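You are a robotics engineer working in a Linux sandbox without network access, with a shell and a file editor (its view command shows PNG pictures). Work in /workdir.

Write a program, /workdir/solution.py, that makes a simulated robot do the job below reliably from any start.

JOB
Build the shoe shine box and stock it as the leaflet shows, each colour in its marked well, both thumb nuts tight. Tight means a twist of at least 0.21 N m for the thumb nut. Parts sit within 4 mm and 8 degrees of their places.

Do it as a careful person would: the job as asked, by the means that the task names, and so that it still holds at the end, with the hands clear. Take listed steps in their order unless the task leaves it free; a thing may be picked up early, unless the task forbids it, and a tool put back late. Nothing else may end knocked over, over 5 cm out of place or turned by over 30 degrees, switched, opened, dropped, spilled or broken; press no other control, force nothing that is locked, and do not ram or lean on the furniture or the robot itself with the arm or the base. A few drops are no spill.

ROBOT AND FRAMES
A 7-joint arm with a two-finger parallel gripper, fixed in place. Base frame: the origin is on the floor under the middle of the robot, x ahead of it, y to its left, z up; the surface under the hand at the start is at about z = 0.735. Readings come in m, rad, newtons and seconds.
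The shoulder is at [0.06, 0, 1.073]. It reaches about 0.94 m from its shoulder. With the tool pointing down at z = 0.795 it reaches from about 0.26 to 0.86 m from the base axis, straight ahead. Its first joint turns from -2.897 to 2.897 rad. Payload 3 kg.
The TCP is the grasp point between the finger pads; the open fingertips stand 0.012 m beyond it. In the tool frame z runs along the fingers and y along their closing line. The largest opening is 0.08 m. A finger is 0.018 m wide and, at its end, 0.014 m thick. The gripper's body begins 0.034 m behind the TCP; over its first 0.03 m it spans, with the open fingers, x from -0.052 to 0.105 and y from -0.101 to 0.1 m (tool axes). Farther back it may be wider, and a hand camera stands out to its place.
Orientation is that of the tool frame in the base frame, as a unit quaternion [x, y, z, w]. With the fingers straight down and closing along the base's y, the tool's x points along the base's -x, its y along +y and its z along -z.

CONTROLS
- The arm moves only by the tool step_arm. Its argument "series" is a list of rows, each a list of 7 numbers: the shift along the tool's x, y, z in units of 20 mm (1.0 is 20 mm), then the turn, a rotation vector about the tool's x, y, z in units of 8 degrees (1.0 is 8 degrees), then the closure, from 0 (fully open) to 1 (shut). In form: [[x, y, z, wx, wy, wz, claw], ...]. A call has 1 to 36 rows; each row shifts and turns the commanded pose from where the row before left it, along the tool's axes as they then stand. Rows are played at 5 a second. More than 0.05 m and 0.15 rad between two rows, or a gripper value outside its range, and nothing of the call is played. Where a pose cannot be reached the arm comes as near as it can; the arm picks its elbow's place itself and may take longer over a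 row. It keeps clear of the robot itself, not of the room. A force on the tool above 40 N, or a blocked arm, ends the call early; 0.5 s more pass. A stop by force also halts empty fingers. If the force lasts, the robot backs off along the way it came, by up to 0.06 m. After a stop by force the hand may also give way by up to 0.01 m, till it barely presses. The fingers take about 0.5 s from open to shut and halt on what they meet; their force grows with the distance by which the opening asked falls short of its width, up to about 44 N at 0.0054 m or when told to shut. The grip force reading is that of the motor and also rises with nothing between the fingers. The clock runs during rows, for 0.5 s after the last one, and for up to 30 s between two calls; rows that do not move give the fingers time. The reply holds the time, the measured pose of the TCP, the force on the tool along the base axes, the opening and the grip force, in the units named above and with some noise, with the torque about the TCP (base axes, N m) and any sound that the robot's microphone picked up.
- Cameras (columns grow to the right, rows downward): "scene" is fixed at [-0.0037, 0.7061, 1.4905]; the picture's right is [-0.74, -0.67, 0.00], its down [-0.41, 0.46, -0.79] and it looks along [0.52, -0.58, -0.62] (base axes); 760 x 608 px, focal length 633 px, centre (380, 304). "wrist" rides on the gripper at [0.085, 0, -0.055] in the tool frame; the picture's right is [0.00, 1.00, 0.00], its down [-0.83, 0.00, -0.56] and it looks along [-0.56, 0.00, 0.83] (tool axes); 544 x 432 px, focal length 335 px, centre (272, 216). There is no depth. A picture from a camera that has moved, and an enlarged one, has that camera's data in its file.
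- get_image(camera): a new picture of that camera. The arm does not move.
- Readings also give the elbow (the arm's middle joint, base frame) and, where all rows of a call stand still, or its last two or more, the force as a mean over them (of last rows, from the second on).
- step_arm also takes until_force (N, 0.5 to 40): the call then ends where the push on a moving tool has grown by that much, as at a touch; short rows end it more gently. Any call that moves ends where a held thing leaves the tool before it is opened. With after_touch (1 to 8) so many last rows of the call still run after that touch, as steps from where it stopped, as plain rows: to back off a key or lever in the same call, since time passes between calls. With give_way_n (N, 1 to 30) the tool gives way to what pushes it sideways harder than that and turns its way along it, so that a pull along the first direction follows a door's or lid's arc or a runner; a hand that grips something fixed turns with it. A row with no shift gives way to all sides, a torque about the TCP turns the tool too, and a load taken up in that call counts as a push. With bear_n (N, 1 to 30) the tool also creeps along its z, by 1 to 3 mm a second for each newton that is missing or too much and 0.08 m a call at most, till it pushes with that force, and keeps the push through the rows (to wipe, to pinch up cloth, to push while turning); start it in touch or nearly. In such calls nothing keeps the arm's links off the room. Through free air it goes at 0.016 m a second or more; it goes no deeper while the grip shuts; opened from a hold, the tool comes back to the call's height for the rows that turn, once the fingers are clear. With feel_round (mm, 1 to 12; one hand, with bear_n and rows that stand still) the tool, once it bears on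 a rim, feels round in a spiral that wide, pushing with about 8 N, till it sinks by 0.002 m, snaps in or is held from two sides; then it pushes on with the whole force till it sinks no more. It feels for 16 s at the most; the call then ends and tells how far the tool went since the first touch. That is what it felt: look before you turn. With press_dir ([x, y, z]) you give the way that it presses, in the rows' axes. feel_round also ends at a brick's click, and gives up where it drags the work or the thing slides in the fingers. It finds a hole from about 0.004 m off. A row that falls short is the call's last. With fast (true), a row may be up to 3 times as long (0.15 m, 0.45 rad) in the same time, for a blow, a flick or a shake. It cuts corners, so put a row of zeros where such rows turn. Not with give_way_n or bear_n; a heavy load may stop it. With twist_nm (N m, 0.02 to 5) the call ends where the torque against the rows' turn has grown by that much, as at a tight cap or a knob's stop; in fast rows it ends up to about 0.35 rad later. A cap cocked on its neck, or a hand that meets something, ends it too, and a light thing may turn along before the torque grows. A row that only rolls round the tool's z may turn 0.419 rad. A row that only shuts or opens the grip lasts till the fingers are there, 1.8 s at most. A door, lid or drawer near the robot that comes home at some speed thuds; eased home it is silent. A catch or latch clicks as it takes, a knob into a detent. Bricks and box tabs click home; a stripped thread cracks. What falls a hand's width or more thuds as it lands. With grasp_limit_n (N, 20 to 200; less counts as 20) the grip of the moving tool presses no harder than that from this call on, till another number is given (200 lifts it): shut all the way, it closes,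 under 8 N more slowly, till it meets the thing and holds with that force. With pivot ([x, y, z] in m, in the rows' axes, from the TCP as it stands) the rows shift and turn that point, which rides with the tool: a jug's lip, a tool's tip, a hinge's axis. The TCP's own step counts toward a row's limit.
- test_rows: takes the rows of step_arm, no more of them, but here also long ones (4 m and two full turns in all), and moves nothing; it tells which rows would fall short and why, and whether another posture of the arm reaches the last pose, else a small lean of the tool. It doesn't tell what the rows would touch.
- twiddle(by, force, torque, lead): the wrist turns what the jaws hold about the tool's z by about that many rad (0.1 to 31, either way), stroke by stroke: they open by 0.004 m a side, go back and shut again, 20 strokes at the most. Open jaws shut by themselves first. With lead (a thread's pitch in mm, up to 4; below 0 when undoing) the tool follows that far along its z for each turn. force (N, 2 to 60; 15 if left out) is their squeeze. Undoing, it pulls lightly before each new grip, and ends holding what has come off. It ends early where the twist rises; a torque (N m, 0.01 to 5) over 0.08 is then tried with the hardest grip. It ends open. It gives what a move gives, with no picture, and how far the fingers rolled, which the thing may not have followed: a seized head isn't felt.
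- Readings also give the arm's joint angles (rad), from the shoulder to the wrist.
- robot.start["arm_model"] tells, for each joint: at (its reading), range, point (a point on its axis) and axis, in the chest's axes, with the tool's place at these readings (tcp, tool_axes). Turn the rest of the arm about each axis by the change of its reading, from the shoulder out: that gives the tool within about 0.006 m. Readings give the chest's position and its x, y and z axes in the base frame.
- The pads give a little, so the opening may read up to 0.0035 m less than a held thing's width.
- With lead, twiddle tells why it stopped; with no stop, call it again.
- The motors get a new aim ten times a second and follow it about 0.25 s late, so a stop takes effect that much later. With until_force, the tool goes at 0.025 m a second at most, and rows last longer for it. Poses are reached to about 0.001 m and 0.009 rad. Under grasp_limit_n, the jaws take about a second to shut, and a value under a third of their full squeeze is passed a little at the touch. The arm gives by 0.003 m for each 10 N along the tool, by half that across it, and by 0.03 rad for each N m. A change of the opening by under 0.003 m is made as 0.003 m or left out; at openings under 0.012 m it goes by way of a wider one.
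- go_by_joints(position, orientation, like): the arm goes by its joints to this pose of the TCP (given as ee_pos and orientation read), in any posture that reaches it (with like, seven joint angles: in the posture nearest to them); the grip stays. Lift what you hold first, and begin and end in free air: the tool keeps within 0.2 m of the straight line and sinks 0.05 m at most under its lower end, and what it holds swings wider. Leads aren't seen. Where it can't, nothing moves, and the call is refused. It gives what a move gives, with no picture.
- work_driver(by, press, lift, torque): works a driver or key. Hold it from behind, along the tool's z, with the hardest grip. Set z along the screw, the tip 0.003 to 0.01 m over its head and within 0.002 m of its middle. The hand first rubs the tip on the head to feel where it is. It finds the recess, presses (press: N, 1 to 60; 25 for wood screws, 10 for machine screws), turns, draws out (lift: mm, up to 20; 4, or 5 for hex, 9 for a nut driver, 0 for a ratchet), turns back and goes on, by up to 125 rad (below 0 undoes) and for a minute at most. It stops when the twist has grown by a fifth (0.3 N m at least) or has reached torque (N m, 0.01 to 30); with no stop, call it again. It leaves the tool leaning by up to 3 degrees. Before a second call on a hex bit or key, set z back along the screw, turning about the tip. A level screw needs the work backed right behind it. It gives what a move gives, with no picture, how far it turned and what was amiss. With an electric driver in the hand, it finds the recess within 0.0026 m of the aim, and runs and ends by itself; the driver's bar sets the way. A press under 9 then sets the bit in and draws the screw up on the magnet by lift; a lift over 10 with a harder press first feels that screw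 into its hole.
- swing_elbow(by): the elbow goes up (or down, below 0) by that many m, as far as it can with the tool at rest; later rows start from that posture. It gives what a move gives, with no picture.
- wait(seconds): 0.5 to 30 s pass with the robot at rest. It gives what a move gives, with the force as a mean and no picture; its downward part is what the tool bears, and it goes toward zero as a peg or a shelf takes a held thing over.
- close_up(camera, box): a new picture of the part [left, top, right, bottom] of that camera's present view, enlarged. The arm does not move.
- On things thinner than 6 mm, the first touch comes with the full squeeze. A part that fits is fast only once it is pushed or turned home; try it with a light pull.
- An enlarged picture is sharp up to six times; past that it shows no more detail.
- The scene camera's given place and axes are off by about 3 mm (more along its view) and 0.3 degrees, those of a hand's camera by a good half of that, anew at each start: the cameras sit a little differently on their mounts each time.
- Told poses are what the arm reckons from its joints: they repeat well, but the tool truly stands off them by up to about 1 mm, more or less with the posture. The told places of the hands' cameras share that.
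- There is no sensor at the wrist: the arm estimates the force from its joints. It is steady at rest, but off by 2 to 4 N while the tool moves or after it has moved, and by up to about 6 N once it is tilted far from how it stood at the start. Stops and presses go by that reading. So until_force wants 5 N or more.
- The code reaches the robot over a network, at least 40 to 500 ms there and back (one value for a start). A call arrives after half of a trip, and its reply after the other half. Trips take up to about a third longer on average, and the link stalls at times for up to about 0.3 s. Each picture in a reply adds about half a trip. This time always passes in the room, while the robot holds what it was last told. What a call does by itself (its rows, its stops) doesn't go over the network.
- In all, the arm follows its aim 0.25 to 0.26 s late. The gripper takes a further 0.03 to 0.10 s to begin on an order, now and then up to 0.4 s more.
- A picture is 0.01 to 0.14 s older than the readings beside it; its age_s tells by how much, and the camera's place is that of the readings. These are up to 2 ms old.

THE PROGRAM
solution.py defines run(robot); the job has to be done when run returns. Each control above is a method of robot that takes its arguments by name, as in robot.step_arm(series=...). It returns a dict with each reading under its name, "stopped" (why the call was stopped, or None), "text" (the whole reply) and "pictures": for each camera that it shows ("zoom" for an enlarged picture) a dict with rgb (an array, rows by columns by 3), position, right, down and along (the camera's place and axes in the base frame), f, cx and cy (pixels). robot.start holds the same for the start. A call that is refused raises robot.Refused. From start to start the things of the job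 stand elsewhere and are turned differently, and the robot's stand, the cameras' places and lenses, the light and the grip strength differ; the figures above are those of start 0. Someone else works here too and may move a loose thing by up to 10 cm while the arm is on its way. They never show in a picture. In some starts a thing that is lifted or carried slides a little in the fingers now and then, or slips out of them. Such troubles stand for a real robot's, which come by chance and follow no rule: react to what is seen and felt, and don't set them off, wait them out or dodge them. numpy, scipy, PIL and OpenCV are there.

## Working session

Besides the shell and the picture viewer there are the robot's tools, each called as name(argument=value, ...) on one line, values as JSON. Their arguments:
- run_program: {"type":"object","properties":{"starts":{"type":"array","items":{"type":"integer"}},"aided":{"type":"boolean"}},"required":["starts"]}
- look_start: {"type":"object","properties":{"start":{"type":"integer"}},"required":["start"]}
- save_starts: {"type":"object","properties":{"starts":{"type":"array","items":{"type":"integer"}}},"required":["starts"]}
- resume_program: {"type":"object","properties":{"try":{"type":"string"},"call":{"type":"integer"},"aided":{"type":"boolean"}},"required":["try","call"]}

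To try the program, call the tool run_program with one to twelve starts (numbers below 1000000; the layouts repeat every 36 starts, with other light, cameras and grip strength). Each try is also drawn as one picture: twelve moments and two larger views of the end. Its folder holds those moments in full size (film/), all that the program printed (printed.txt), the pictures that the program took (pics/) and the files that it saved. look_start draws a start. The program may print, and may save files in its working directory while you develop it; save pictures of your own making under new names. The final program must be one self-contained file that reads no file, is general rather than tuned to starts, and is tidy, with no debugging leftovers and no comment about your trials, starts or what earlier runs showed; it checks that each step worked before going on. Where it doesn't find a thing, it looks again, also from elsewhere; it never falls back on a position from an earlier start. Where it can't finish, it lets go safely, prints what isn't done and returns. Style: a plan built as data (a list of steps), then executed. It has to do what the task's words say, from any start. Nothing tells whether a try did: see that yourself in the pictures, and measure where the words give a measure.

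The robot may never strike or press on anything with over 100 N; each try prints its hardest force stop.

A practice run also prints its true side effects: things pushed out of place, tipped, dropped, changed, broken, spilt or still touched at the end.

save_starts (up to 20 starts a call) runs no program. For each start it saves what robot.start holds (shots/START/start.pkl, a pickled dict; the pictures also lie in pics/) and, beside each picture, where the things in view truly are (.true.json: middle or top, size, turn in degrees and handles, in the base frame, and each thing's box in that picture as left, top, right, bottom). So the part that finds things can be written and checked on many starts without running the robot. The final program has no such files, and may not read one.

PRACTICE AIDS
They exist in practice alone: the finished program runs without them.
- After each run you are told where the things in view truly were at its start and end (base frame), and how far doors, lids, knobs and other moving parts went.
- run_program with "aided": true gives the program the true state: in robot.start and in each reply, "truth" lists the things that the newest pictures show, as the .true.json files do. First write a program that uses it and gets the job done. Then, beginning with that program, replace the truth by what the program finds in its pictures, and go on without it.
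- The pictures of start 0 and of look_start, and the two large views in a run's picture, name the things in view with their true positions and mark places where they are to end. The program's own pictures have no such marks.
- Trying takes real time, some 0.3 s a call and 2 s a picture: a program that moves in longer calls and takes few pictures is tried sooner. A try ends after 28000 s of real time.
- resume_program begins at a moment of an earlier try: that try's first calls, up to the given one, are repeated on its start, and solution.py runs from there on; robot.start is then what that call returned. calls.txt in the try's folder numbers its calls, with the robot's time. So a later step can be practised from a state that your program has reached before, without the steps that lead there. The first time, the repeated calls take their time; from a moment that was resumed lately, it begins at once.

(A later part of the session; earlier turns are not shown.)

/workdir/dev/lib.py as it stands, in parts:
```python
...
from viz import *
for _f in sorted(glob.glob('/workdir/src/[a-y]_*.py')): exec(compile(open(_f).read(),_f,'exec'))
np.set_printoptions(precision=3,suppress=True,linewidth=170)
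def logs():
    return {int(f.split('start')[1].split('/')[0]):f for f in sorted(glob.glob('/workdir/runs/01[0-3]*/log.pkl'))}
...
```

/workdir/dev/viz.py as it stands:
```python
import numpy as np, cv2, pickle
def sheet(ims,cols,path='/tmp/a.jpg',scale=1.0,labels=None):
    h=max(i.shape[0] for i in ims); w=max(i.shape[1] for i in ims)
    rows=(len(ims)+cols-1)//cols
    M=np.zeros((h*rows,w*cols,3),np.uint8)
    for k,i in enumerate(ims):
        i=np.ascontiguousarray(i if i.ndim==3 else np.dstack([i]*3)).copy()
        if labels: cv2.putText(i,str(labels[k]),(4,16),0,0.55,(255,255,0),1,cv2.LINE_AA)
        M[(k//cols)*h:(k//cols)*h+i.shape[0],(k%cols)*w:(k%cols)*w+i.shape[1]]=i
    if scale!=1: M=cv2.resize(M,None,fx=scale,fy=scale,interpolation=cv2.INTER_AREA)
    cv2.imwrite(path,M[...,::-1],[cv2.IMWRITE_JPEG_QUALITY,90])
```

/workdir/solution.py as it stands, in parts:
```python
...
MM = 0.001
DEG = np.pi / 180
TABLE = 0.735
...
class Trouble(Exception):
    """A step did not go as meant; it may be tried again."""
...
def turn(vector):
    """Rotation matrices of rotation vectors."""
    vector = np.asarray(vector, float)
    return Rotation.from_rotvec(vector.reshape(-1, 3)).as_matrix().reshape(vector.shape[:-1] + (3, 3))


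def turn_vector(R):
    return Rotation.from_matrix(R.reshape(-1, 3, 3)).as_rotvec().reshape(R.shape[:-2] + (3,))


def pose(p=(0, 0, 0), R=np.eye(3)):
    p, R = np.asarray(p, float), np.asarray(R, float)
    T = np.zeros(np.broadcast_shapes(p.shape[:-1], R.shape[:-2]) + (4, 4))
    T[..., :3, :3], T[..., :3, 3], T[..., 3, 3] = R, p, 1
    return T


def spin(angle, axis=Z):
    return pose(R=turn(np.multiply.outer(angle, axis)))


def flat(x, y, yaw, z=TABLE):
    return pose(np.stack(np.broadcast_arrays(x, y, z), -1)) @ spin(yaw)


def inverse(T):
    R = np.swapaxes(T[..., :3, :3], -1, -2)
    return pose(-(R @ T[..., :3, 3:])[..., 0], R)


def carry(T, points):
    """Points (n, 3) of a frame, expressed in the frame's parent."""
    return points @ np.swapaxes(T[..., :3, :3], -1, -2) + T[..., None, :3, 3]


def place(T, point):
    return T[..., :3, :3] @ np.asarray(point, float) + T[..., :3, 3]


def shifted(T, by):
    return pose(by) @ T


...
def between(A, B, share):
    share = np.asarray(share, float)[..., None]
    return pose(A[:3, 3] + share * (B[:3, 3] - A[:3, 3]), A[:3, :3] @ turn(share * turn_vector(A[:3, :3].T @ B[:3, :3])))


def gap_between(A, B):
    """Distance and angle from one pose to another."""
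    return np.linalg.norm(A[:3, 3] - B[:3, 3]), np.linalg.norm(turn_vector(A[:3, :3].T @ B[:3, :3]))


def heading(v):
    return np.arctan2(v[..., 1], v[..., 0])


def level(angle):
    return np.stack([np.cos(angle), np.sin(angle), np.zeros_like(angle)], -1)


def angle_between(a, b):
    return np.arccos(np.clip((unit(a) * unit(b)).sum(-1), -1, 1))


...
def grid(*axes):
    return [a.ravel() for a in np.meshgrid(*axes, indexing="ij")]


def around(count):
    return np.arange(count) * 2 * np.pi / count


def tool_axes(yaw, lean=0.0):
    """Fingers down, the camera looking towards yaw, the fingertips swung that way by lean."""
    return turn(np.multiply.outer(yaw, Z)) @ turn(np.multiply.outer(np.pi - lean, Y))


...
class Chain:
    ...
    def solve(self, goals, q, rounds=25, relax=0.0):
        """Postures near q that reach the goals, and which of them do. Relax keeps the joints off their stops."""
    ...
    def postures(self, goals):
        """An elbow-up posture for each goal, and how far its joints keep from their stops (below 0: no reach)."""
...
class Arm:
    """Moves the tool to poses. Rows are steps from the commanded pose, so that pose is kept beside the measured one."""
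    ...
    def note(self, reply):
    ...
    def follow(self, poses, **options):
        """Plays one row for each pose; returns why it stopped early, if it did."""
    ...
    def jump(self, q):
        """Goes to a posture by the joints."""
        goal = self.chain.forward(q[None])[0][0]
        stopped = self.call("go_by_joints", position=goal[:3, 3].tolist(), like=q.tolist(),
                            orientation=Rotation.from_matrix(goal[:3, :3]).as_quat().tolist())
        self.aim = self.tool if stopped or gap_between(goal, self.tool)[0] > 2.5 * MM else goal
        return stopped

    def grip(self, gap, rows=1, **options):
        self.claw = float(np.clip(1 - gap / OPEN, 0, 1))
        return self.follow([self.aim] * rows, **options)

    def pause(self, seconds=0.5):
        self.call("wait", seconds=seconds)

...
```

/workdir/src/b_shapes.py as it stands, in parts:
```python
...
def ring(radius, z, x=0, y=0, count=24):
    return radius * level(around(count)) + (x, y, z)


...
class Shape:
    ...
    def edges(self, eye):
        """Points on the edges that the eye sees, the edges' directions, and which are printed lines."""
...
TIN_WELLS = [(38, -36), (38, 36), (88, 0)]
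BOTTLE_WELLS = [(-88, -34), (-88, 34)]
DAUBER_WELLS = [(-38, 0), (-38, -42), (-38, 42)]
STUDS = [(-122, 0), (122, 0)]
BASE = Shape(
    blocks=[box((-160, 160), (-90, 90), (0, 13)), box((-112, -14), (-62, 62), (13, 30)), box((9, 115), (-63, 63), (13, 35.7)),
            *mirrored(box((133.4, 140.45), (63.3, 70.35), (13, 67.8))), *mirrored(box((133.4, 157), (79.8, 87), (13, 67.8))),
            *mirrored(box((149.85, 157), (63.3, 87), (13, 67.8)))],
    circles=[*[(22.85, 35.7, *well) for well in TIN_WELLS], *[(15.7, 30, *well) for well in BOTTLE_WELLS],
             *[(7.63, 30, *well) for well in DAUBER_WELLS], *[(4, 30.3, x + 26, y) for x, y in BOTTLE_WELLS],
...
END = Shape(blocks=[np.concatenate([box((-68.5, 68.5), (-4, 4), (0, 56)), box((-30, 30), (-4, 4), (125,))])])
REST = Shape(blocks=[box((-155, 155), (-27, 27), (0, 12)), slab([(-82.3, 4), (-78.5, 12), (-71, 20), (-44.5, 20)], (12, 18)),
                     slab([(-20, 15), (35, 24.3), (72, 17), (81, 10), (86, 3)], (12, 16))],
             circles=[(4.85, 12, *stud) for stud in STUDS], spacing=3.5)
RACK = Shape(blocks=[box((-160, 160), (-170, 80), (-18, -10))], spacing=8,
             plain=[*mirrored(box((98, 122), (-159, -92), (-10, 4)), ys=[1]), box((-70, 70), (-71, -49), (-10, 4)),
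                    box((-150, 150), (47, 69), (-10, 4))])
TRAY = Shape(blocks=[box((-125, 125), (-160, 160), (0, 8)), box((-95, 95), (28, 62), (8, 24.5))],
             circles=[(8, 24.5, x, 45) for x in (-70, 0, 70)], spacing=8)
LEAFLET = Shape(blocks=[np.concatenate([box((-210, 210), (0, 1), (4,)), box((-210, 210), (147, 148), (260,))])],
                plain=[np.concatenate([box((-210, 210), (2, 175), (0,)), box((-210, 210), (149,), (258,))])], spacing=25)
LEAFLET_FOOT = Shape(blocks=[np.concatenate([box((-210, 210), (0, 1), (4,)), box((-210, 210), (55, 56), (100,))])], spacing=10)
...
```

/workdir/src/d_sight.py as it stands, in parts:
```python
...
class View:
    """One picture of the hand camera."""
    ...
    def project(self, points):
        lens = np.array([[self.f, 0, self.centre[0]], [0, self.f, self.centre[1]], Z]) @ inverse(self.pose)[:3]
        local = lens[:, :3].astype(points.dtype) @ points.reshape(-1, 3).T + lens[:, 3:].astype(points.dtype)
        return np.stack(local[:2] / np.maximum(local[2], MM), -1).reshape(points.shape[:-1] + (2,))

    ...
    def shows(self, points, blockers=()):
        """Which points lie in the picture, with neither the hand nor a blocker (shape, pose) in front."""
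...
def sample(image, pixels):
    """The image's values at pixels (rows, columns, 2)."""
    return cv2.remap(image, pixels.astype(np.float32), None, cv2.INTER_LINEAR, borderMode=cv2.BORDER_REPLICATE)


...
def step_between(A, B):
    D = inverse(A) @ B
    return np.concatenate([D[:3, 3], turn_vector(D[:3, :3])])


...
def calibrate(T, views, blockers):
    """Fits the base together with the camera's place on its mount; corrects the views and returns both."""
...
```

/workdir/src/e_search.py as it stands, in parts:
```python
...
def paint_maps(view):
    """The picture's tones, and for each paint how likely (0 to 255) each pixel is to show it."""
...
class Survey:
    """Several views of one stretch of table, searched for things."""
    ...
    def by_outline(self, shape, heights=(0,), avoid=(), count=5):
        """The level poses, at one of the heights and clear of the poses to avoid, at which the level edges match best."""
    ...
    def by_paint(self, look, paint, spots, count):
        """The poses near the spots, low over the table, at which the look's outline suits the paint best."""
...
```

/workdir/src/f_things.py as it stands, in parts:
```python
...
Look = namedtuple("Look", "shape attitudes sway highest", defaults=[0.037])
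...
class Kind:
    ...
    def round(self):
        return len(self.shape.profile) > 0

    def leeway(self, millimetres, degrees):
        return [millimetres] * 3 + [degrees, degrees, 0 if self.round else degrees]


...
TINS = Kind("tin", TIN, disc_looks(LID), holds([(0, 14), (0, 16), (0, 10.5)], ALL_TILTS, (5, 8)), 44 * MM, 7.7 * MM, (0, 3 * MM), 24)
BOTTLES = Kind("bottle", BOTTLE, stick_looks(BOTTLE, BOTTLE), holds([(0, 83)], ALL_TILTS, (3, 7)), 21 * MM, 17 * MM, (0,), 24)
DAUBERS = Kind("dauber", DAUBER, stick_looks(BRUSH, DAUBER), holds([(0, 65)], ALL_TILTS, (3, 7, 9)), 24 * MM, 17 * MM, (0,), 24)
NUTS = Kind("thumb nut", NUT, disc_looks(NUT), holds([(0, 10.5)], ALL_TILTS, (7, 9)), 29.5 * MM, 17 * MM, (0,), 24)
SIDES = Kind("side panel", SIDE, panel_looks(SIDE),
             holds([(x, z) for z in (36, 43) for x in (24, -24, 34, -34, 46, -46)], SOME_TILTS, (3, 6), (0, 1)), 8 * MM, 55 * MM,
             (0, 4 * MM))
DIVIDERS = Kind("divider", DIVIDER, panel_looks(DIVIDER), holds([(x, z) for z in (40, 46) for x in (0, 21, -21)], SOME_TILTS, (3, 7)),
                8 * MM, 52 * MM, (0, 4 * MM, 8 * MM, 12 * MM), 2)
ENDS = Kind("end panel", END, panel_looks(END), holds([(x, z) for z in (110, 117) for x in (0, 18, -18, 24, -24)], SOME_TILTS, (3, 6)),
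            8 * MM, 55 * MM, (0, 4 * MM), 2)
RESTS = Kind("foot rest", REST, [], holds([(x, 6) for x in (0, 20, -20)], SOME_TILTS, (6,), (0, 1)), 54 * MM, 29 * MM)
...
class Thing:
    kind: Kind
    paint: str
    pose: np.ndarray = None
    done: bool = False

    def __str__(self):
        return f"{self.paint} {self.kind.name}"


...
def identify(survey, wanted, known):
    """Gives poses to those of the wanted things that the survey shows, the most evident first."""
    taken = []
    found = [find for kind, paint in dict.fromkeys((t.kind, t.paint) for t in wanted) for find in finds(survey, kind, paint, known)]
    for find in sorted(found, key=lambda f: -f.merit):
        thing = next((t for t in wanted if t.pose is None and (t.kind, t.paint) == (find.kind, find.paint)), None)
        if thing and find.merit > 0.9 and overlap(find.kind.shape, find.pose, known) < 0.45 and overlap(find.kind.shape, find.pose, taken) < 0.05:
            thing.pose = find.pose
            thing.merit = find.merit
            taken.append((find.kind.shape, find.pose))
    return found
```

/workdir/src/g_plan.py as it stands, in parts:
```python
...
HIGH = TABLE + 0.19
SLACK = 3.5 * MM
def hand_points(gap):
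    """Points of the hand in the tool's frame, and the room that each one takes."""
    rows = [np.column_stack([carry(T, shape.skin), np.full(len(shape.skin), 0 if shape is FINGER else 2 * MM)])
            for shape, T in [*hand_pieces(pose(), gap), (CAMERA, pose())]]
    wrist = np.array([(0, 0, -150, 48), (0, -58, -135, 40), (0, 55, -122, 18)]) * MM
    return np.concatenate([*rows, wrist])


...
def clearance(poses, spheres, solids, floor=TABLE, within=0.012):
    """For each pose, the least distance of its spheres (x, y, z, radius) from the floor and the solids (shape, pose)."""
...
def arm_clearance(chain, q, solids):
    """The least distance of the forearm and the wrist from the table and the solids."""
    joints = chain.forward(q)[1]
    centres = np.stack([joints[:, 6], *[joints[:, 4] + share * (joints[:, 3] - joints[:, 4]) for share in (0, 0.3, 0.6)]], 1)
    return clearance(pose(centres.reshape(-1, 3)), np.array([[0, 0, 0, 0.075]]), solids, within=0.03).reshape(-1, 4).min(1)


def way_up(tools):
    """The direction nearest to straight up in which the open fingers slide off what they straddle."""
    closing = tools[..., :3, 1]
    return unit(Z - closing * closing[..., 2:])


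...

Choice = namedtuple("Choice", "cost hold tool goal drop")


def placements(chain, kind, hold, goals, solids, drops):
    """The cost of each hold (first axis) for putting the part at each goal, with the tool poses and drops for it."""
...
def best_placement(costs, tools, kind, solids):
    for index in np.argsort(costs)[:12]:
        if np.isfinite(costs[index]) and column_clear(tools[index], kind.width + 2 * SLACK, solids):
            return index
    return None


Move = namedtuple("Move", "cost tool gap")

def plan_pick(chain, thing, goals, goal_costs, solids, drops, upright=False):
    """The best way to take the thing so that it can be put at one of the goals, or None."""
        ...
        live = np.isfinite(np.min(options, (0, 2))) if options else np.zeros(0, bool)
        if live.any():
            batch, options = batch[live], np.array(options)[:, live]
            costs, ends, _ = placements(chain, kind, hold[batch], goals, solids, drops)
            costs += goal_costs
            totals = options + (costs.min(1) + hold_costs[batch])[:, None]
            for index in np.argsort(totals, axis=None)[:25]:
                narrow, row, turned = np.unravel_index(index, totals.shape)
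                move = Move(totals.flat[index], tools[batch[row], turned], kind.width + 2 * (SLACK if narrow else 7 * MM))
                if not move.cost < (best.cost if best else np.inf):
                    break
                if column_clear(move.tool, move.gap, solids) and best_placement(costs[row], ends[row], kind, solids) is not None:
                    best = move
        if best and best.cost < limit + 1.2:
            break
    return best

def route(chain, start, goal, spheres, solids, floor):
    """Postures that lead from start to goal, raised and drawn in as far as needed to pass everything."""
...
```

```bash
cd /workdir && python - <<'E'
s=open('src/b_shapes.py').read()
s=s.replace("(-44.5, 20)], (12, 18))","(-44.7, 20)], (12, 17.3))").replace("(86, 3)], (12, 16))","(86, 3)], (12, 17))")
open('src/b_shapes.py','w').write(s)
s=open('src/g_plan.py').read()
s=s.replace('''Choice = namedtuple("Choice", "cost hold tool goal drop")


''','')
s=s.replace('Move = namedtuple("Move", "cost tool gap")','Move = namedtuple("Move", "cost tool gap hold")')
s=s.replace('''move = Move(totals.flat[index], tools[batch[row], turned], kind.width + 2 * (SLACK if narrow else 7 * MM))''','''move = Move(totals.flat[index], tools[batch[row], turned], kind.width + 2 * (SLACK if narrow else 7 * MM), hold[batch[row]])''')
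open('src/g_plan.py','w').write(s)
s=open('src/f_things.py').read()
s=s.replace("            thing.merit = find.merit\n","").replace("    return found\n","")
open('src/f_things.py','w').write(s)
E
cat > src/h_scene.py <<'E'


# ---------------------------------------------------------------------------------------------- keeping track

# Places to look at, as (x, y) in the base's frame, swing from the line of the arm and slant, in degrees.
RACK_SIGHTS = [(-0.37, 0, 0, 30), (-0.37, 0, 40, 12), (-0.37, 0, -55, 15)]
STOCK_SIGHTS = [(0.3, 0, -45, 30), (0.33, 0.12, 0, 25), (0.33, -0.1, 0, 5), (0.35, 0, 45, 25), (0.2, 0.1, 20, 10)]
BASE_SIGHTS = [(0, 0, 90, 30), (0, 0, 0, 5), (0, 0, 0, 45), (0, 0, -90, 30)]
SURE = 0.45


class Scene:
    """What is known of the table and of the hand's load, and the moves through free air to learn more."""

    def __init__(self, arm, things):
        self.arm, self.things = arm, things
        self.fixtures, self.wells = {}, {}
        self.held, self.in_hand = None, None
        self.floor, self.mount = TABLE + 0.27, pose()
        self.lens = arm.robot.start["pictures"]["wrist"], arm.tool

    @property
    def base(self):
        return self.fixtures[BASE]

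    def solids(self, *without):
        standing = [t for t in self.things if t.pose is not None and t is not self.held and t not in without]
        return [(shape, T) for shape, T in self.fixtures.items() if shape not in without] + [(t.kind.shape, t.pose) for t in standing]

    def blockers(self, *without):
        """What may hide things from the camera, the hand's load included."""
        load = [(self.held.kind.shape, self.arm.tool @ self.in_hand)] if self.held and self.held not in without else []
        return [(shape, T) for shape, T in self.solids(*without) if shape not in (RACK, TRAY, LEAFLET)] + load

    def spheres(self):
        load = np.zeros((0, 3)) if self.held is None else carry(self.in_hand, self.held.kind.shape.skin[::3])
        return np.concatenate([hand_points(self.arm.gap), np.column_stack([load, np.zeros(len(load))])])

    def rise(self):
        """Lifts the hand till it and its load pass over everything."""
        way = way_up(self.arm.aim)
        lift = rise(self.arm.aim, self.spheres(), 0) / way[2]
        if lift > 3 * MM:
            self.check(self.arm.move(shifted(self.arm.aim, lift * way)))

    def travel(self, q):
        for stop in route(self.arm.chain, self.arm.q, q, self.spheres(), self.solids(), self.floor):
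            self.check(self.arm.jump(stop))

    def check(self, stopped):
        """Raises if a move was stopped or the load has gone."""
        if self.held and self.arm.gap < self.held.kind.width - 5.5 * MM:
            thing, self.held = self.held, None
            thing.pose, thing.near = None, place(self.arm.tool, self.in_hand[:3, 3])
            raise Trouble(f"the {thing} has left the fingers")
        if stopped:
            raise Trouble(f"the arm was stopped: {stopped}")

    def picture(self, points=None):
        """A view from where the hand stands, enlarged on the points if there are any."""
        arm, (first, first_tool) = self.arm, self.lens
        box = None
        if points is not None:
            size = np.array(first["rgb"].shape[1::-1])
            pixels = np.clip(View(first, first_tool, 0, self.mount).project(carry(first_tool @ inverse(arm.tool), points)), 0, size)
            share = np.clip((np.ptp(pixels, axis=0) / size).max(), 0.2, 1)
            corner = np.clip((pixels.min(0) + pixels.max(0) - share * size) / 2, 0, (1 - share) * size)
            box = [int(v) for v in (*corner, *(corner + share * size))] if share < 0.85 else None
        reply = arm.robot.close_up(camera="wrist", box=box) if box else arm.robot.get_image(camera="wrist")
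        arm.note(reply)
        return View(reply["pictures"]["zoom" if box else "wrist"], arm.tool, arm.gap, self.mount)

    def gaze(self, target, swing, slant, distance, points=None):
        """The view of a target from about this swing, slant (degrees) and distance, in a list; none if out of reach."""
        chain = self.arm.chain
        farther, share, more = grid((0, 0.05, 0.12), (1, 0.7, 0.4), (0, 10, -10, 20, 30))
        axes = tool_axes(heading(target - chain.shoulder) + share * swing * DEG, (slant + more) * DEG)
        camera = pose(target, axes @ pose(R=turn(-np.pi / 2 * Z))[:3, :3]) @ pose(np.outer(-distance - farther, Z))
        first, first_tool = self.lens
        tools = camera @ inverse(View(first, first_tool, 0, pose()).pose) @ first_tool
        q, room = chain.postures(tools)
        free = (room > 0.08) & (clearance(tools, self.spheres(), self.solids(), self.floor, 0.03) > 0.02)
        free &= arm_clearance(chain, q, self.solids()) > 0.025
        if not free.any():
            return []
        self.travel(q[np.where(free, 20 * farther + 3 * (1 - share) + np.abs(more) / 15, np.inf).argmin()])
        self.arm.pause()
        return [self.picture(points)]

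    def tour(self, sights, distance=0.42):
        return [view for x, y, *angles in sights for view in self.gaze(place(self.base, (x, y, 0.025)), *angles, distance)]

    def find_flat(self, shape, survey, **search):
        """The best fit of a shape that lies level, either way round."""
        poses = [T @ spin(angle) for T in survey.by_outline(shape, **search) for angle in (0, np.pi)]
        return max((fit(shape, T, survey.views, [8, 8, 0, 0, 0, 3], reaches=(8, 5, 3)) for T in poses), key=lambda f: f.quality)

    def find_base(self):
        """Sweeps the table ever more widely till the base shows, and returns the views."""
        shoulder, views = self.arm.chain.shoulder, []
        ahead = heading(self.arm.tool[:3, 3] - shoulder)
        for swings in ((0, -40, 40), (20, -20), (65, -65), (90, -90)):
            for swing in swings:
                views += self.gaze(np.append((shoulder + 0.58 * level(ahead + swing * DEG))[:2], TABLE), 0, 20, 0.58)
            found = self.find_flat(BASE, Survey(views), count=3)
            if found.quality > SURE:
                self.fixtures[BASE] = found.pose
                return views
        raise Trouble("the base is nowhere to be seen")

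    def find_leaflet(self, views):
        """The leaflet stands in the way behind the base; the hand keeps high unless it is found."""
        attitudes = turn(np.outer(heading(self.base[:3, 0]) + np.linspace(-0.6, 0.6, 9), Z))
        spots = carry(self.base, box(np.linspace(-0.3, 0.3, 11), np.linspace(0.12, 0.42, 6), (0.05,)))
        poses, _ = Survey(views).by_paint(Look(LEAFLET_FOOT, attitudes, (0, 0, 1), 0), "white", spots, 5)
        found = max((fit(LEAFLET, T, views, [8, 8, 0, 0, 0, 3], reaches=(8, 5, 3)) for T in poses), key=lambda f: f.quality)
        if found.quality > SURE:
            self.fixtures[LEAFLET], self.floor = found.pose, HIGH - 0.03

    def read_marks(self, wells, paints, views):
        """Gives each of the paints the well whose mark shows it best."""
        shown = np.zeros((len(wells), len(paints)))
        for view in views:
            maps = paint_maps(view)[1]
            for row, well in enumerate(wells):
                points = carry(self.base, well.mark)
                pixels = view.project(points[view.shows(points, self.blockers())])[None]
                shown[row] += [sample(maps[paint], pixels).sum() if pixels.size else 0 for paint in paints]
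        rows, columns = linear_sum_assignment(shown / (shown.sum(1, keepdims=True) + 500), maximize=True)
        return {paints[column]: wells[row].seat for row, column in zip(rows, columns)}

    def explore(self):
        """Finds the base, learns how the camera sits, and finds everything else."""
        self.check(self.arm.move(shifted(self.arm.aim, max(TABLE + 0.41 - self.arm.aim[2, 3], 0) * Z)))
        sweep = self.find_base()
        rack, stock = self.tour(RACK_SIGHTS), self.tour(STOCK_SIGHTS)
        self.find_leaflet(sweep + stock[-1:] + rack[:1])
        near = self.tour(BASE_SIGHTS, 0.3)
        found, self.mount = calibrate(self.base, sweep + rack + stock + near, [])
        self.fixtures[BASE] = found.pose
        rack, stock = Survey(rack), Survey(stock)
        tray = self.find_flat(TRAY, stock, avoid=[self.base], count=3)
        rest = self.find_flat(REST, rack, heights=[0.018], avoid=[self.base])
        if tray.quality > SURE:
            self.fixtures[TRAY] = tray.pose
        if rest.quality > SURE:
            self.fixtures[RACK] = next(t for t in self.things if t.kind is RESTS).pose = rest.pose
        for survey, is_round in ((rack, False), (stock, True)):
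            identify(survey, [t for t in self.things if t.pose is None and t.kind.round == is_round], self.solids(RACK, TRAY))
        for kind, wells in WELLS.items():
            self.wells[kind] = self.read_marks(wells, [t.paint for t in self.things if t.kind is kind], near)

    def search(self, thing):
        """Looks for a thing round where it was last, then all over the table."""
        places = [] if thing.near is None else [np.append(thing.near[:2], TABLE + 0.02)]
        places += list(carry(self.base, box((0.33, 0, -0.36), (0.12, -0.12), (0.02,))))
        for target in sorted(places, key=lambda p: np.linalg.norm(p - places[0])):
            survey = Survey([view for angles in ((-60, 22), (0, 12), (60, 22)) for view in self.gaze(target, *angles, 0.4)])
            identify(survey, [t for t in self.things if t.pose is None], self.solids(RACK, TRAY))
            if thing.pose is not None:
                return
        raise Trouble(f"the {thing} is nowhere to be seen")

    def refit(self, thing, views, millimetres=3, degrees=5, starts=(np.eye(3),), reaches=(4, 2.5, 1.5, 1.5)):
        shape, centre = thing.kind.shape, pose(thing.kind.shape.middle)
        return max((fit(shape, thing.pose @ centre @ pose(R=R) @ inverse(centre), views, thing.kind.leeway(millimetres, degrees),
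                        self.blockers(thing), reaches) for R in starts), key=lambda f: f.quality)

    def surroundings(self, thing, margin):
        shape = thing.kind.shape
        return carry(thing.pose, box(*np.transpose([shape.low - margin, shape.high + margin])))

    def inspect(self, thing):
        """Measures a thing from two sides, and searches for it if it has gone."""
        for _ in range(2):
            if thing.pose is None:
                self.search(thing)
            centre = place(thing.pose, thing.kind.shape.middle)
            views = [view for swing in (-50, 50)
                     for view in self.gaze(centre, swing, 25, 0.3 if thing.kind.round else 0.36, self.surroundings(thing, 0.04))]
            starts = [np.eye(3), *turn(15 * DEG * level(around(6)))] if thing.kind in (TINS, NUTS) else [np.eye(3)]
            found = self.refit(thing, views, starts=starts)
            if found.quality > 0.35:
                thing.pose = found.pose
                return found
            thing.pose, thing.near = None, centre
        raise Trouble(f"the {thing} can't be made out")

    def refit_base(self, views):
        """Measures the base anew; what is in it goes along."""
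        found = fit(BASE, self.base, views, [2, 2, 2, 0.1, 0.1, 0.5], self.blockers(BASE), (3, 2, 1.2))
        change = found.pose @ inverse(self.base)
        self.fixtures[BASE] = found.pose
        for thing in self.things:
            if thing.done:
                thing.pose = change @ thing.pose
        return found

    def refit_load(self, views):
        """Measures how the held thing sits in the fingers."""
        found = fit(self.held.kind.shape, self.arm.tool @ self.in_hand, views, [3, 0.7, 3, 1, 5, 0 if self.held.kind.round else 0.5],
                    reaches=(4, 2.5, 1.5, 1))
        self.in_hand = inverse(self.arm.tool) @ found.pose
        return found
E
cat > src/i_work.py <<'E'


# ---------------------------------------------------------------------------------------------- handling

class Worker:
    """Takes things and puts them in their seats."""

    def __init__(self, scene):
        self.scene, self.arm = scene, scene.arm

    def approach(self, tool, spheres):
        """Goes to where the hand can come straight down to the tool pose."""
        way = way_up(tool)
        q, room = self.arm.chain.postures(tool[None])
        q, reached = self.arm.chain.solve(shifted(tool, rise(tool, spheres, 0.06) / way[2] * way)[None], q)
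        if room[0] < 0 or not reached[0]:
            raise Trouble("the place is out of reach")
        self.scene.travel(q[0])
        self.arm.pause()

    def settle(self, goal):
        """Shifts the aim till the tool stands at the goal."""
        arm = self.arm
        self.scene.check(arm.move(goal, stride=0.01, rest=1))
        for _ in range(5):
            distance, angle = gap_between(arm.tool, goal)
            if distance < 0.2 * MM and angle < 0.0015:
                break
            self.scene.check(arm.follow([arm.aim @ between(pose(), inverse(arm.tool) @ goal, 0.8)] * 2))

    def take(self, thing, move):
        """Grips the thing, checking on the way down that it is still there, and lifts it."""
        scene, arm, kind = self.scene, self.arm, thing.kind
        thing.pose = move.tool @ inverse(move.hold)
        arm.grip(move.gap)
        self.approach(move.tool, hand_points(move.gap))
        views = []
        for height in (0.035, 0):
            views.append(scene.picture(scene.surroundings(thing, 0.012)))
            found = scene.refit(thing, views[-1:], 2, 1.5)
            if found.quality < 0.3:
                raise Trouble(f"the {thing} is not where it was")
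            thing.pose = scene.refit(thing, views, 1.5, 1.5).pose
            tool = pose((thing.pose @ move.hold)[:3, 3], (move.tool if kind.round else thing.pose @ move.hold)[:3, :3])
            if height:
                scene.check(arm.move(shifted(tool, height * way_up(tool)), rest=2))
            else:
                scene.check(arm.move(tool, stride=0.004, rest=1, until_force=9))
        arm.grip(0, rows=3)
        if not -5 * MM < arm.gap - kind.width < 2 * MM:
            raise Trouble(f"the fingers closed to {arm.gap / MM:.0f} mm on the {thing}")
        scene.held, scene.in_hand = thing, inverse(move.hold)
        scene.check(arm.move(shifted(arm.aim, 0.03 * Z), stride=0.005, until_force=20))
        scene.rise()

    def measure(self):
        """Measures the base and the held thing in one picture."""
        views = [self.scene.picture()]
        self.scene.refit_base(views)
        self.scene.refit_load(views)

    def height(self, seat):
        """How high the held thing's foot is over the seat."""
        return (self.arm.tool @ self.scene.in_hand)[2, 3] - seat[2, 3]

    def put(self, seat_of):
        """Brings the held thing over its seat, aligns it by eye and lowers it in; returns how high it has stayed."""
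        scene, arm, kind = self.scene, self.arm, self.scene.held.kind
        arm.pause()
        scene.refit_load([scene.picture()])
        turns = spin(around(kind.spins))
        costs, tools, drops = placements(arm.chain, kind, inverse(scene.in_hand)[None], seat_of() @ turns, scene.solids(), kind.drops)
        best = best_placement(costs[0], tools[0], kind, scene.solids())
        if best is None:
            raise Trouble(f"the {scene.held} can't be put in as it is held")

        def over(height):
            return shifted(seat_of() @ turns[best], height * Z) @ inverse(scene.in_hand)

        self.approach(over(0), scene.spheres())
        self.measure()
        scene.check(arm.move(over(kind.entry + 0.015), rest=3))
        self.measure()
        self.settle(over(kind.entry + 4 * MM))
        self.measure()
        self.settle(over(kind.entry + 2 * MM))
        start = self.height(seat_of())
        if kind is NUTS:
            return start
        origin = shifted(arm.aim, -start * Z)
        stopped = arm.move(shifted(origin, (kind.entry - 5 * MM) * Z), stride=MM, rest=1, until_force=7)
        if not stopped:
            stopped = arm.move(shifted(origin, (drops[0, best] - 0.5 * MM) * Z), stride=2.5 * MM, rest=1, until_force=10)
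        scene.check(None)
        if self.height(seat_of()) > drops[0, best] + 2.5 * MM:
            raise Trouble(f"the {scene.held} stops {self.height(seat_of()) / MM:.0f} mm over its seat")

    def release(self):
        scene, arm = self.scene, self.arm
        thing, scene.held = scene.held, None
        thing.pose = arm.tool @ scene.in_hand
        arm.grip(thing.kind.width + 2 * SLACK, rows=2)
        scene.check(arm.move(shifted(arm.aim, 0.025 * way_up(arm.aim)), stride=0.006))
        scene.rise()

    def fit_in(self, step):
        scene = self.scene

        def seat_of():
            return step.seat(scene, step)

        things = [t for t in scene.things if (t.kind, t.paint, t.done) == (step.kind, step.paint, False)]
        thing = min(things, key=lambda t: np.inf if t.pose is None else np.linalg.norm(t.pose[:2, 3] - seat_of()[:2, 3]))
        scene.inspect(thing)
        move = plan_pick(self.arm.chain, thing, seat_of() @ spin(around(step.kind.spins)), 0, scene.solids(thing), step.kind.drops,
                         step.kind is NUTS)
        if move is None:
            raise Trouble(f"there is no way to take the {thing}")
        self.take(thing, move)
        self.put(seat_of)
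        if step.kind is NUTS:
            raise SystemExit
        self.release()
        self.arm.pause()
        views = [scene.picture()]
        scene.refit_base(views)
        thing.pose = scene.refit(thing, views, 1.5, 1).pose
        thing.done = True
E
cat > src/y_job.py <<'E'


# ---------------------------------------------------------------------------------------------- the job

Well = namedtuple("Well", "seat mark")


def wells(places, depth, mark_x, mark_z, mark_radius):
    return [Well(pose(np.array([x, y, depth]) * MM), ring(mark_radius, mark_z, x + mark_x, y, 8) * MM) for x, y in places]


WELLS = {TINS: wells(TIN_WELLS, 28, 0, 28, 7), BOTTLES: wells(BOTTLE_WELLS, 13, 26, 30.3, 1.5), DAUBERS: wells(DAUBER_WELLS, 13, 16, 30.3, 1.5)}


def marked_well(scene, step):
    return scene.base @ scene.wells[step.kind][step.paint]


def at(x, y, z, degrees=0):
    return lambda scene, step: scene.base @ flat(x * MM, y * MM, degrees * DEG, z * MM)


def between_cleats(scene, step):
    a, b = (thing.pose[:3, 3] for thing in scene.things if thing.kind is SIDES)
    return flat(*(a + b)[:2] / 2, heading(a - b), scene.base[2, 3] + 13 * MM)


Step = namedtuple("Step", "kind paint seat")

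PLAN = [
    *[Step(TINS, paint, marked_well) for paint in ("black", "brown", "cream")],
    *[Step(BOTTLES, paint, marked_well) for paint in ("blue", "white")],
    *[Step(DAUBERS, paint, marked_well) for paint in ("brown", "black", "cream")],
    Step(SIDES, "red", at(0, 75.1, 13, 180)),
    Step(SIDES, "red", at(0, -75.1, 13)),
    Step(DIVIDERS, "yellow", between_cleats),
    *[Step(ENDS, "green", at(x, 0, 13, 90)) for x in (145.15, -145.15)],
    Step(RESTS, "dark", at(0, 0, 138)),
    *[Step(NUTS, "yellow", at(*stud, 150)) for stud in STUDS],
]
E
cat > dev/harness.py <<'E'

import pickle, io, time, traceback
np.set_printoptions(precision=2, suppress=True, linewidth=170)
class Proxy:
    def __init__(s, robot, n): s.r, s.n, s.Refused, s.start, s.truth = robot, n, robot.Refused, robot.start, {}
    def __getattr__(s, name):
        def f(**k):
            s.n += 1
            r = getattr(s.r, name)(**k)
            s.last = r
            if r.get('stopped') or name in ('twiddle',) or 'feel_round' in k: print('   #%d %s: %s' % (s.n, name, r['text'].split('time_s')[0].strip()[:330] or r['stopped']))
            return r
        return f
def _globals(): return {id(v): k for k, v in globals().items() if isinstance(v, (type, Shape, Kind)) and (not isinstance(v, type) or v.__module__ == __name__)}
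def save(obj, name):
    G = _globals()
    class P(pickle.Pickler):
        def persistent_id(s, o): return 'robot' if isinstance(o, Proxy) else G.get(id(o))
    with open(name, 'wb') as f: P(f).dump(obj)
def restore(name, robot):
    class U(pickle.Unpickler):
        def persistent_load(s, k): return robot if k == 'robot' else globals()[k]
    return U(open(name, 'rb')).load()
def show(D): return '[%s | %s]' % (' '.join('%.1f' % v for v in D[:3, 3] / MM), ' '.join('%.2f' % v for v in turn_vector(D[:3, :3]) / DEG))
def wrap(cls, name, after):
    old = getattr(cls, name)
    def new(self, *a, **k):
        before = (self.fixtures.get(BASE), self.in_hand) if cls is Scene else None
        r = old(self, *a, **k); after(self, before, r, *a, **k); return r
    setattr(cls, name, new)
def overlay(scene, view, items, tag):
    im = view.rgb.copy()
    for shape, T, bl in items:
        p = carry(T, shape.edges(place(inverse(T), view.eye))[0]); p = p[view.shows(p, bl)]
        for u in view.project(p): cv2.circle(im, (int(u[0] * 16), int(u[1] * 16)), 10, (0, 255, 0), -1, cv2.LINE_AA, 4)
    cv2.imwrite('v%04d_%s.jpg' % (view.n, tag), im[..., ::-1], [cv2.IMWRITE_JPEG_QUALITY, 88])
def _pic(s, b, v, *a): 
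    v.n = s.arm.robot.n
    if KEEP: save((v, s.fixtures, s.things, s.held, s.in_hand), 'p%04d.pkl' % v.n)
wrap(Scene, 'picture', _pic)
def _refit(s, b, f, thing, views, *a, **k):
    print('   #%d refit %s q%.2f n%d %s tilt %.0f' % (s.arm.robot.n, thing, f.quality, f.count, show(inverse(thing.pose) @ f.pose), angle_between(f.pose[:3, 2], Z) / DEG))
    for v in views: overlay(s, v, [(thing.kind.shape, f.pose, s.blockers(thing))], 'r')
wrap(Scene, 'refit', _refit)
wrap(Scene, 'refit_base', lambda s, b, f, *a: print('   #%d base q%.2f n%d %s' % (s.arm.robot.n, f.quality, f.count, show(inverse(b[0]) @ f.pose))))
def _load(s, b, f, views, *a):
    print('   #%d load q%.2f n%d %s' % (s.arm.robot.n, f.quality, f.count, show(inverse(b[1]) @ s.in_hand)))
    overlay(s, views[0], [(s.held.kind.shape, f.pose, []), (BASE, s.base, s.blockers(BASE))], 'l')
wrap(Scene, 'refit_load', _load)
wrap(Worker, 'settle', lambda s, b, r, goal: print('   #%d settled %s aim %s' % (s.arm.robot.n, show(inverse(goal) @ s.arm.tool), show(inverse(goal) @ s.arm.aim))))
_take = Worker.take
def take(s, thing, move):
    print('   #%d take cost %.1f gap %.0f hold %s tool z %s' % (s.arm.robot.n, move.cost, move.gap / MM, show(move.hold @ spin(np.pi, Y)), move.tool[:3, 2]))
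    _take(s, thing, move); print('   #%d gap %.1f' % (s.arm.robot.n, s.arm.gap / MM))
Worker.take = take
_release = Worker.release
def release(s, *a):
    print('   #%d release at %s force %s' % (s.arm.robot.n, show(inverse(s.scene.base) @ s.arm.tool @ s.scene.in_hand), s.arm.force)); _release(s, *a)
Worker.release = release
def run(robot):
    robot = Proxy(robot, 0)
    if RESUME:
        first, robot.n, worker = restore(RESUME, robot); scene = worker.scene
    else:
        scene = Scene(Arm(robot), [Thing(s.kind, s.paint) for s in PLAN]); worker = Worker(scene); first = 0
        scene.explore()
        print('explored: cpu %.0f' % time.process_time(), 'fixtures', len(scene.fixtures), 'missing', [str(t) for t in scene.things if t.pose is None], 'mount', show(scene.mount))
        print({k.name: {p: (T[:2, 3] / MM).round().tolist() for p, T in w.items()} for k, w in scene.wells.items()})
    for i, step in enumerate(PLAN):
        if i < first: continue
        if i >= LAST: break
        save((i, robot.n, worker), 'state%d.pkl' % i)
        print('STEP %d %s %s call %d cpu %.0f' % (i, step.paint, step.kind.name, robot.n, time.process_time()))
        try: worker.fit_in(step)
        except Trouble as e:
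            print('TROUBLE', e); save((i, robot.n, worker), 'trouble.pkl'); return
        except SystemExit:
            print('exit', robot.n); save((i, robot.n, worker), 'exit.pkl'); return
E
cat > dev/build.sh <<'E'
# usage: sh dev/build.sh [resume-state] [last] [keep] [extra file]
cd /workdir
( cat src/[a-y]_*.py; echo "RESUME='$1'; LAST=${2:-99}; KEEP=${3:-0}"; cat dev/harness.py; [ -n "$4" ] && cat $4 ) > solution.py
python -m py_compile solution.py
E
python - <<'E'
s=open('/workdir/src/f_things.py').read()
s=s.replace("    pose: np.ndarray = None\n","    pose: np.ndarray = None\n    near: np.ndarray = None\n")
open('/workdir/src/f_things.py','w').write(s)
import numpy as np,glob
for f in sorted(glob.glob('/workdir/src/[a-y]_*.py')): exec(open(f).read())
# camera frame check
R=tool_axes(0.3,0.5-34.2*DEG); cam=np.transpose([[0,1,0],[-0.827,0,-0.562],[-0.562,0,0.827]])
print((R@cam).round(2)); print((tool_axes(0.3,0.5)@turn(np.pi/2*Z)).round(2))
E
```

```text
[[-0.3   0.84  0.46]
 [ 0.96  0.26  0.14]
 [ 0.    0.48 -0.88]]
[[-0.3   0.84  0.46]
 [ 0.96  0.26  0.14]
 [-0.    0.48 -0.88]]
```

```bash
cd /workdir && sed -i 's|pose(target, axes @ pose(R=turn(-np.pi / 2 \* Z))\[:3, :3\])|pose(target, axes @ turn(np.pi / 2 * Z))|' src/h_scene.py && grep -n "camera = " src/h_scene.py && sh dev/build.sh "" 99 0
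```

```text
78:        camera = pose(target, axes @ turn(np.pi / 2 * Z)) @ pose(np.outer(-distance - farther, Z))
```

run_program(starts=[0])

```text
start 0: the program crashed; ended at 5 s after 4 calls; force stops 0; side effects: none; picture: runs/012_start0/film.png
truly, at the start (base frame, m): shine box base middle [0.553, 0.07, 0.818], turned -81.0 degrees; green end panel middle [0.473, 0.499, 0.805], turned 0.0 degrees; red side panel middle [0.553, 0.342, 0.769], turned 0.0 degrees; green end panel middle [0.631, 0.5, 0.805], turned 0.0 degrees; red side panel middle [0.553, 0.297, 0.769], turned 0.0 degrees; yellow divider middle [0.552, 0.382, 0.769], turned 0.0 degrees; foot rest middle [0.552, 0.442, 0.762], turned 0.0 degrees; black polish tin middle [0.481, -0.368, 0.753], turned 7.0 degrees; black dauber middle [0.359, -0.284, 0.787], turned 125.0 degrees; brown polish tin middle [0.438, -0.172, 0.753], turned -136.0 degrees; brown dauber middle [0.622, -0.374, 0.787], turned -113.0 degrees; cream polish tin middle [0.588, -0.143, 0.753], turned -94.0 degrees; cream dauber middle [0.683, -0.379, 0.779], turned 68.0 degrees; blue bottle middle [0.616, -0.269, 0.789], turned -69.0 degrees; white bottle middle [0.372, -0.155, 0.789], turned -127.0 degrees; thumb nut middle [0.681, -0.296, 0.744], turned 151.0 degrees
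truly, at the end (base frame, m): shine box base middle [0.553, 0.07, 0.818], turned -81.0 degrees; green end panel middle [0.473, 0.499, 0.805], turned 0.0 degrees; red side panel middle [0.553, 0.342, 0.769], turned 0.0 degrees; green end panel middle [0.631, 0.5, 0.805], turned 0.0 degrees; red side panel middle [0.553, 0.297, 0.769], turned 0.0 degrees; yellow divider middle [0.552, 0.382, 0.769], turned 0.0 degrees; foot rest middle [0.552, 0.442, 0.762], turned 0.0 degrees; black polish tin middle [0.481, -0.368, 0.753], turned 7.0 degrees; black dauber middle [0.359, -0.284, 0.787], turned 125.0 degrees; brown polish tin middle [0.438, -0.172, 0.753], turned -136.0 degrees; brown dauber middle [0.622, -0.374, 0.787], turned -113.0 degrees; cream polish tin middle [0.588, -0.143, 0.753], turned -94.0 degrees; cream dauber middle [0.683, -0.379, 0.779], turned 68.0 degrees; blue bottle middle [0.616, -0.269, 0.789], turned -69.0 degrees; white bottle middle [0.372, -0.155, 0.789], turned -127.0 degrees; thumb nut middle [0.681, -0.296, 0.744], turned 151.0 degrees
Traceback (most recent call last):
  File "solution.py", line 1451, in run
    scene.explore()
    ~~~~~~~~~~~~~^^
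  File "solution.py", line 1147, in explore
    sweep = self.find_base()
  File "solution.py", line 1116, in find_base
    views += self.gaze(np.append((shoulder + 0.58 * level(ahead + swing * DEG))[:2], TABLE), 0, 20, 0.58)
             ~~~~~~~~~^^^^^^^^^^^^^^^^^^^^^^^^^^^^^^^^^^^^^^^^^^^^^^^^^^^^^^^^^^^^^^^^^^^^^^^^^^^^^^^^^^^
  File "solution.py", line 1100, in gaze
    return [self.picture(points)]
            ~~~~~~~~~~~~^^^^^^^^
  File "solution.py", line 1414, in new
    r = old(self, *a, **k); after(self, before, r, *a, **k); return r
  File "solution.py", line 1082, in picture
    arm.note(reply)
    ~~~~~~~~^^^^^^^
  File "solution.py", line 366, in note
    self.q, self.gap = np.array(reply["joint angles"]), reply["finger_gap"]
                                ~~~~~^^^^^^^^^^^^^^^^
KeyError: 'joint angles'
```

```bash
cd /workdir && cat > /tmp/x.py <<'E'

def run(robot):
    np.set_printoptions(precision=2, suppress=True, linewidth=170)
    arm=Arm(robot); scene=Scene(arm,[])
    def rel(tag):
        r=robot.get_image(camera='wrist'); v=View(r['pictures']['wrist'],arm.tool,0,pose())
        told=pose(arm.reply['ee_pos'],Rotation.from_quat(arm.reply['orientation']).as_matrix())
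        D=inverse(arm.tool)@v.pose; E=inverse(told)@v.pose
        print(tag,D[:3,3]*1e3,turn_vector(D[:3,:3])*1e3,'told',E[:3,3]*1e3,turn_vector(E[:3,:3])*1e3, 'aim',step_between(arm.aim,arm.tool)*1e3); return r
    r=rel('start'); print(r.keys(), r['text'])
    for p,yaw,lean in (((.5,.2,1.1),.8,.2),((.6,-.3,1.1),-1,-.1),((.45,.3,1.15),2,0)):
        q,room=arm.chain.postures(pose(p,tool_axes(yaw,lean))[None]); arm.jump(q[0]); rel('jump')
        for i in range(3): arm.pause(); rel('wait')
    print(arm.reply['text'])
E
cat src/[a-y]_*.py /tmp/x.py > solution.py
```

```text
(no output)
```

run_program(starts=[0])

```text
start 0: the program ran to its end; ended at 23 s after 25 calls; force stops 0; side effects: none; picture: runs/013_start0/film.png
truly, at the start (base frame, m): shine box base middle [0.553, 0.07, 0.818], turned -81.0 degrees; green end panel middle [0.473, 0.499, 0.805], turned 0.0 degrees; red side panel middle [0.553, 0.342, 0.769], turned 0.0 degrees; green end panel middle [0.631, 0.5, 0.805], turned 0.0 degrees; red side panel middle [0.553, 0.297, 0.769], turned 0.0 degrees; yellow divider middle [0.552, 0.382, 0.769], turned 0.0 degrees; foot rest middle [0.552, 0.442, 0.762], turned 0.0 degrees; black polish tin middle [0.481, -0.368, 0.753], turned 7.0 degrees; black dauber middle [0.359, -0.284, 0.787], turned 125.0 degrees; brown polish tin middle [0.438, -0.172, 0.753], turned -136.0 degrees; brown dauber middle [0.622, -0.374, 0.787], turned -113.0 degrees; cream polish tin middle [0.588, -0.143, 0.753], turned -94.0 degrees; cream dauber middle [0.683, -0.379, 0.779], turned 68.0 degrees; blue bottle middle [0.616, -0.269, 0.789], turned -69.0 degrees; white bottle middle [0.372, -0.155, 0.789], turned -127.0 degrees; thumb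 nut middle [0.681, -0.296, 0.744], turned 151.0 degrees
truly, at the end (base frame, m): shine box base middle [0.553, 0.07, 0.818], turned -81.0 degrees; green end panel middle [0.473, 0.499, 0.805], turned 0.0 degrees; red side panel middle [0.553, 0.342, 0.769], turned 0.0 degrees; green end panel middle [0.631, 0.5, 0.805], turned 0.0 degrees; red side panel middle [0.553, 0.297, 0.769], turned 0.0 degrees; yellow divider middle [0.552, 0.382, 0.769], turned 0.0 degrees; foot rest middle [0.552, 0.442, 0.762], turned 0.0 degrees; black polish tin middle [0.481, -0.368, 0.753], turned 7.0 degrees; black dauber middle [0.359, -0.284, 0.787], turned 125.0 degrees; brown polish tin middle [0.438, -0.172, 0.753], turned -136.0 degrees; brown dauber middle [0.622, -0.374, 0.787], turned -113.0 degrees; cream polish tin middle [0.588, -0.143, 0.753], turned -94.0 degrees; cream dauber middle [0.683, -0.379, 0.779], turned 68.0 degrees; blue bottle middle [0.616, -0.269, 0.789], turned -69.0 degrees; white bottle middle [0.372, -0.155, 0.789], turned -127.0 degrees; thumb nut middle [0.681, -0.296, 0.744], turned 151.0 degrees
start [ 85.62   0.04 -55.23] [-467.41 -465.46 1523.31] told [ 85.7   0.  -55.1] [-468.31 -466.73 1522.11] aim [0. 0. 0. 0. 0. 0.]
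dict_keys(['stopped', 'text', 'taken', 'pictures']) taken
jump [ 85.54   0.41 -55.5 ] [-468.68 -467.95 1520.59] told [ 85.5    0.56 -55.56] [-467.39 -468.28 1521.76] aim [ 0.28  0.36  0.35 -3.33 -1.07  0.36]
wait [ 85.3    0.65 -55.63] [-467.82 -466.26 1521.5 ] told [ 85.35   0.67 -55.54] [-467.69 -467.86 1520.33] aim [ 0.57 -0.06  0.29 -2.48 -2.88  0.28]
wait [ 85.3    0.65 -55.63] [-467.82 -466.26 1521.5 ] told [ 85.36   0.84 -55.53] [-467.29 -468.6  1522.03] aim [ 0.57 -0.06  0.29 -2.48 -2.88  0.28]
wait [ 85.3    0.65 -55.63] [-467.81 -466.28 1521.53] told [ 85.35   0.67 -55.54] [-467.67 -467.87 1520.36] aim [ 0.57 -0.06  0.29 -2.48 -2.88  0.28]
jump [ 85.6   -0.58 -55.18] [-467.14 -467.02 1522.56] told [ 85.59  -0.62 -55.21] [-466.24 -467.34 1521.02] aim [-0.04  0.67 -0.31  1.44  0.57 -4.97]
wait [ 85.52  -0.79 -55.19] [-467.35 -466.53 1520.6 ] told [ 85.5   -0.68 -55.21] [-466.26 -467.28 1521.03] aim [-0.04  0.67 -0.31  1.24  0.57 -2.98]
wait [ 85.52  -0.79 -55.19] [-467.28 -466.53 1520.6 ] told [ 85.5   -0.68 -55.21] [-466.19 -467.28 1521.03] aim [-0.04  0.67 -0.31  1.24  0.57 -2.98]
wait [ 85.53  -0.79 -55.29] [-467.23 -466.55 1520.62] told [ 85.51  -0.68 -55.31] [-466.14 -467.3  1521.05] aim [-0.05  0.67 -0.21  1.24  0.57 -2.98]
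jump [ 84.88   0.32 -55.24] [-469.13 -468.19 1520.98] told [ 84.87   0.49 -55.25] [-467.9  -469.29 1521.81] aim [-0.26  0.32  0.3  -1.6  -0.45  2.88]
wait [ 84.88   0.32 -55.24] [-469.12 -468.04 1520.98] told [ 84.87   0.49 -55.25] [-467.89 -469.13 1521.81] aim [-0.26  0.32  0.3  -1.6  -0.45  2.88]
wait [ 84.88   0.32 -55.24] [-469.17 -468.09 1520.95] told [ 84.87   0.49 -55.25] [-467.94 -469.19 1521.78] aim [-0.26  0.32  0.3  -1.6  -0.45  2.88]
wait [ 84.88   0.32 -55.24] [-469.16 -468.11 1520.99] told [ 84.87   0.49 -55.25] [-467.93 -469.2  1521.82] aim [-0.26  0.32  0.3  -1.6  -0.45  2.88]
time_s: 23.1
ee_pos: [0.4496, 0.3001, 1.1497]
orientation: [0.841, -0.541, -0.001, 0.001]
ft_force: [1.5, -0.3, 2.2]
mean force: [1.54, -0.31, 2.23]
moment: [0.37, 0.2, 0.01]
finger_gap: 0.08
grip_force: 0.0
joint angles: [0.625, -0.213, 0.028, 2.103, 0.007, 1.253, -1.347]
elbow: [0.07, 0.0098, 1.3991]
chest position: [-0.0, -0.0001, 1.073]
chest axes: [[1.0, 0.0, 0.0], [0.0, 1.0, 0.0], [0.0, 0.0, 1.0]]
```

```bash
cd /workdir && cat > /tmp/s.py <<'E'
import sys; sys.path.insert(0,'/workdir/dev')
from lib import *
LB=pickle.load(open('/workdir/dev/labels.pkl','rb'))
cam=pose((0.085,0,-0.055),tool_axes(0,-34.2*DEG).T@tool_axes(0,0)@turn(np.pi/2*Z))
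cam[:3,:3]=tool_axes(0,-34.2*DEG).T@tool_axes(0,0)@turn(np.pi/2*Z)
print(turn_vector(cam[:3,:3]))
for k in logs():
    out=[]
    for mode in (0,1):
        V,truth=load(k); V=[v for v in V if v.tag[-1]!='z' or v.tag=='basez']
        offs=[]
        for v in V:
            R=v.pose[:3,:3]@cam[:3,:3].T
            p=v.tool[:3,3]+R@cam[:3,3]; offs.append(v.pose[:3,3]-p)
            if mode: v.pose[:3,3]=p
        f,m=calibrate(LB[k][0],V,[]); out.append(round(float(f.quality),3))
    print(k,out,np.mean(offs,0)*1e3,np.std(offs,0)*1e3)
E
python /tmp/s.py
```

```text
[-0.468 -0.468  1.52 ]
1 [0.636, 0.638] [-0.408  0.516  0.217] [0.126 0.103 0.131]
13 [0.718, 0.719] [-0.744 -0.497  0.221] [0.147 0.139 0.166]
10 [0.782, 0.784] [-0.449 -0.703  0.334] [0.193 0.1   0.11 ]
11 [0.729, 0.726] [-0.961 -0.213  0.345] [0.111 0.154 0.169]
12 [0.751, 0.756] [-0.551 -0.416  0.318] [0.143 0.216 0.135]
25 [0.677, 0.678] [-0.531  0.608  0.499] [0.158 0.089 0.165]
29 [0.727, 0.726] [-1.016  0.169  0.427] [0.122 0.145 0.107]
33 [0.709, 0.711] [0.077 0.572 0.27 ] [0.155 0.117 0.155]
7 [0.749, 0.755] [ 0.649 -0.059  0.326] [0.17  0.136 0.148]
```

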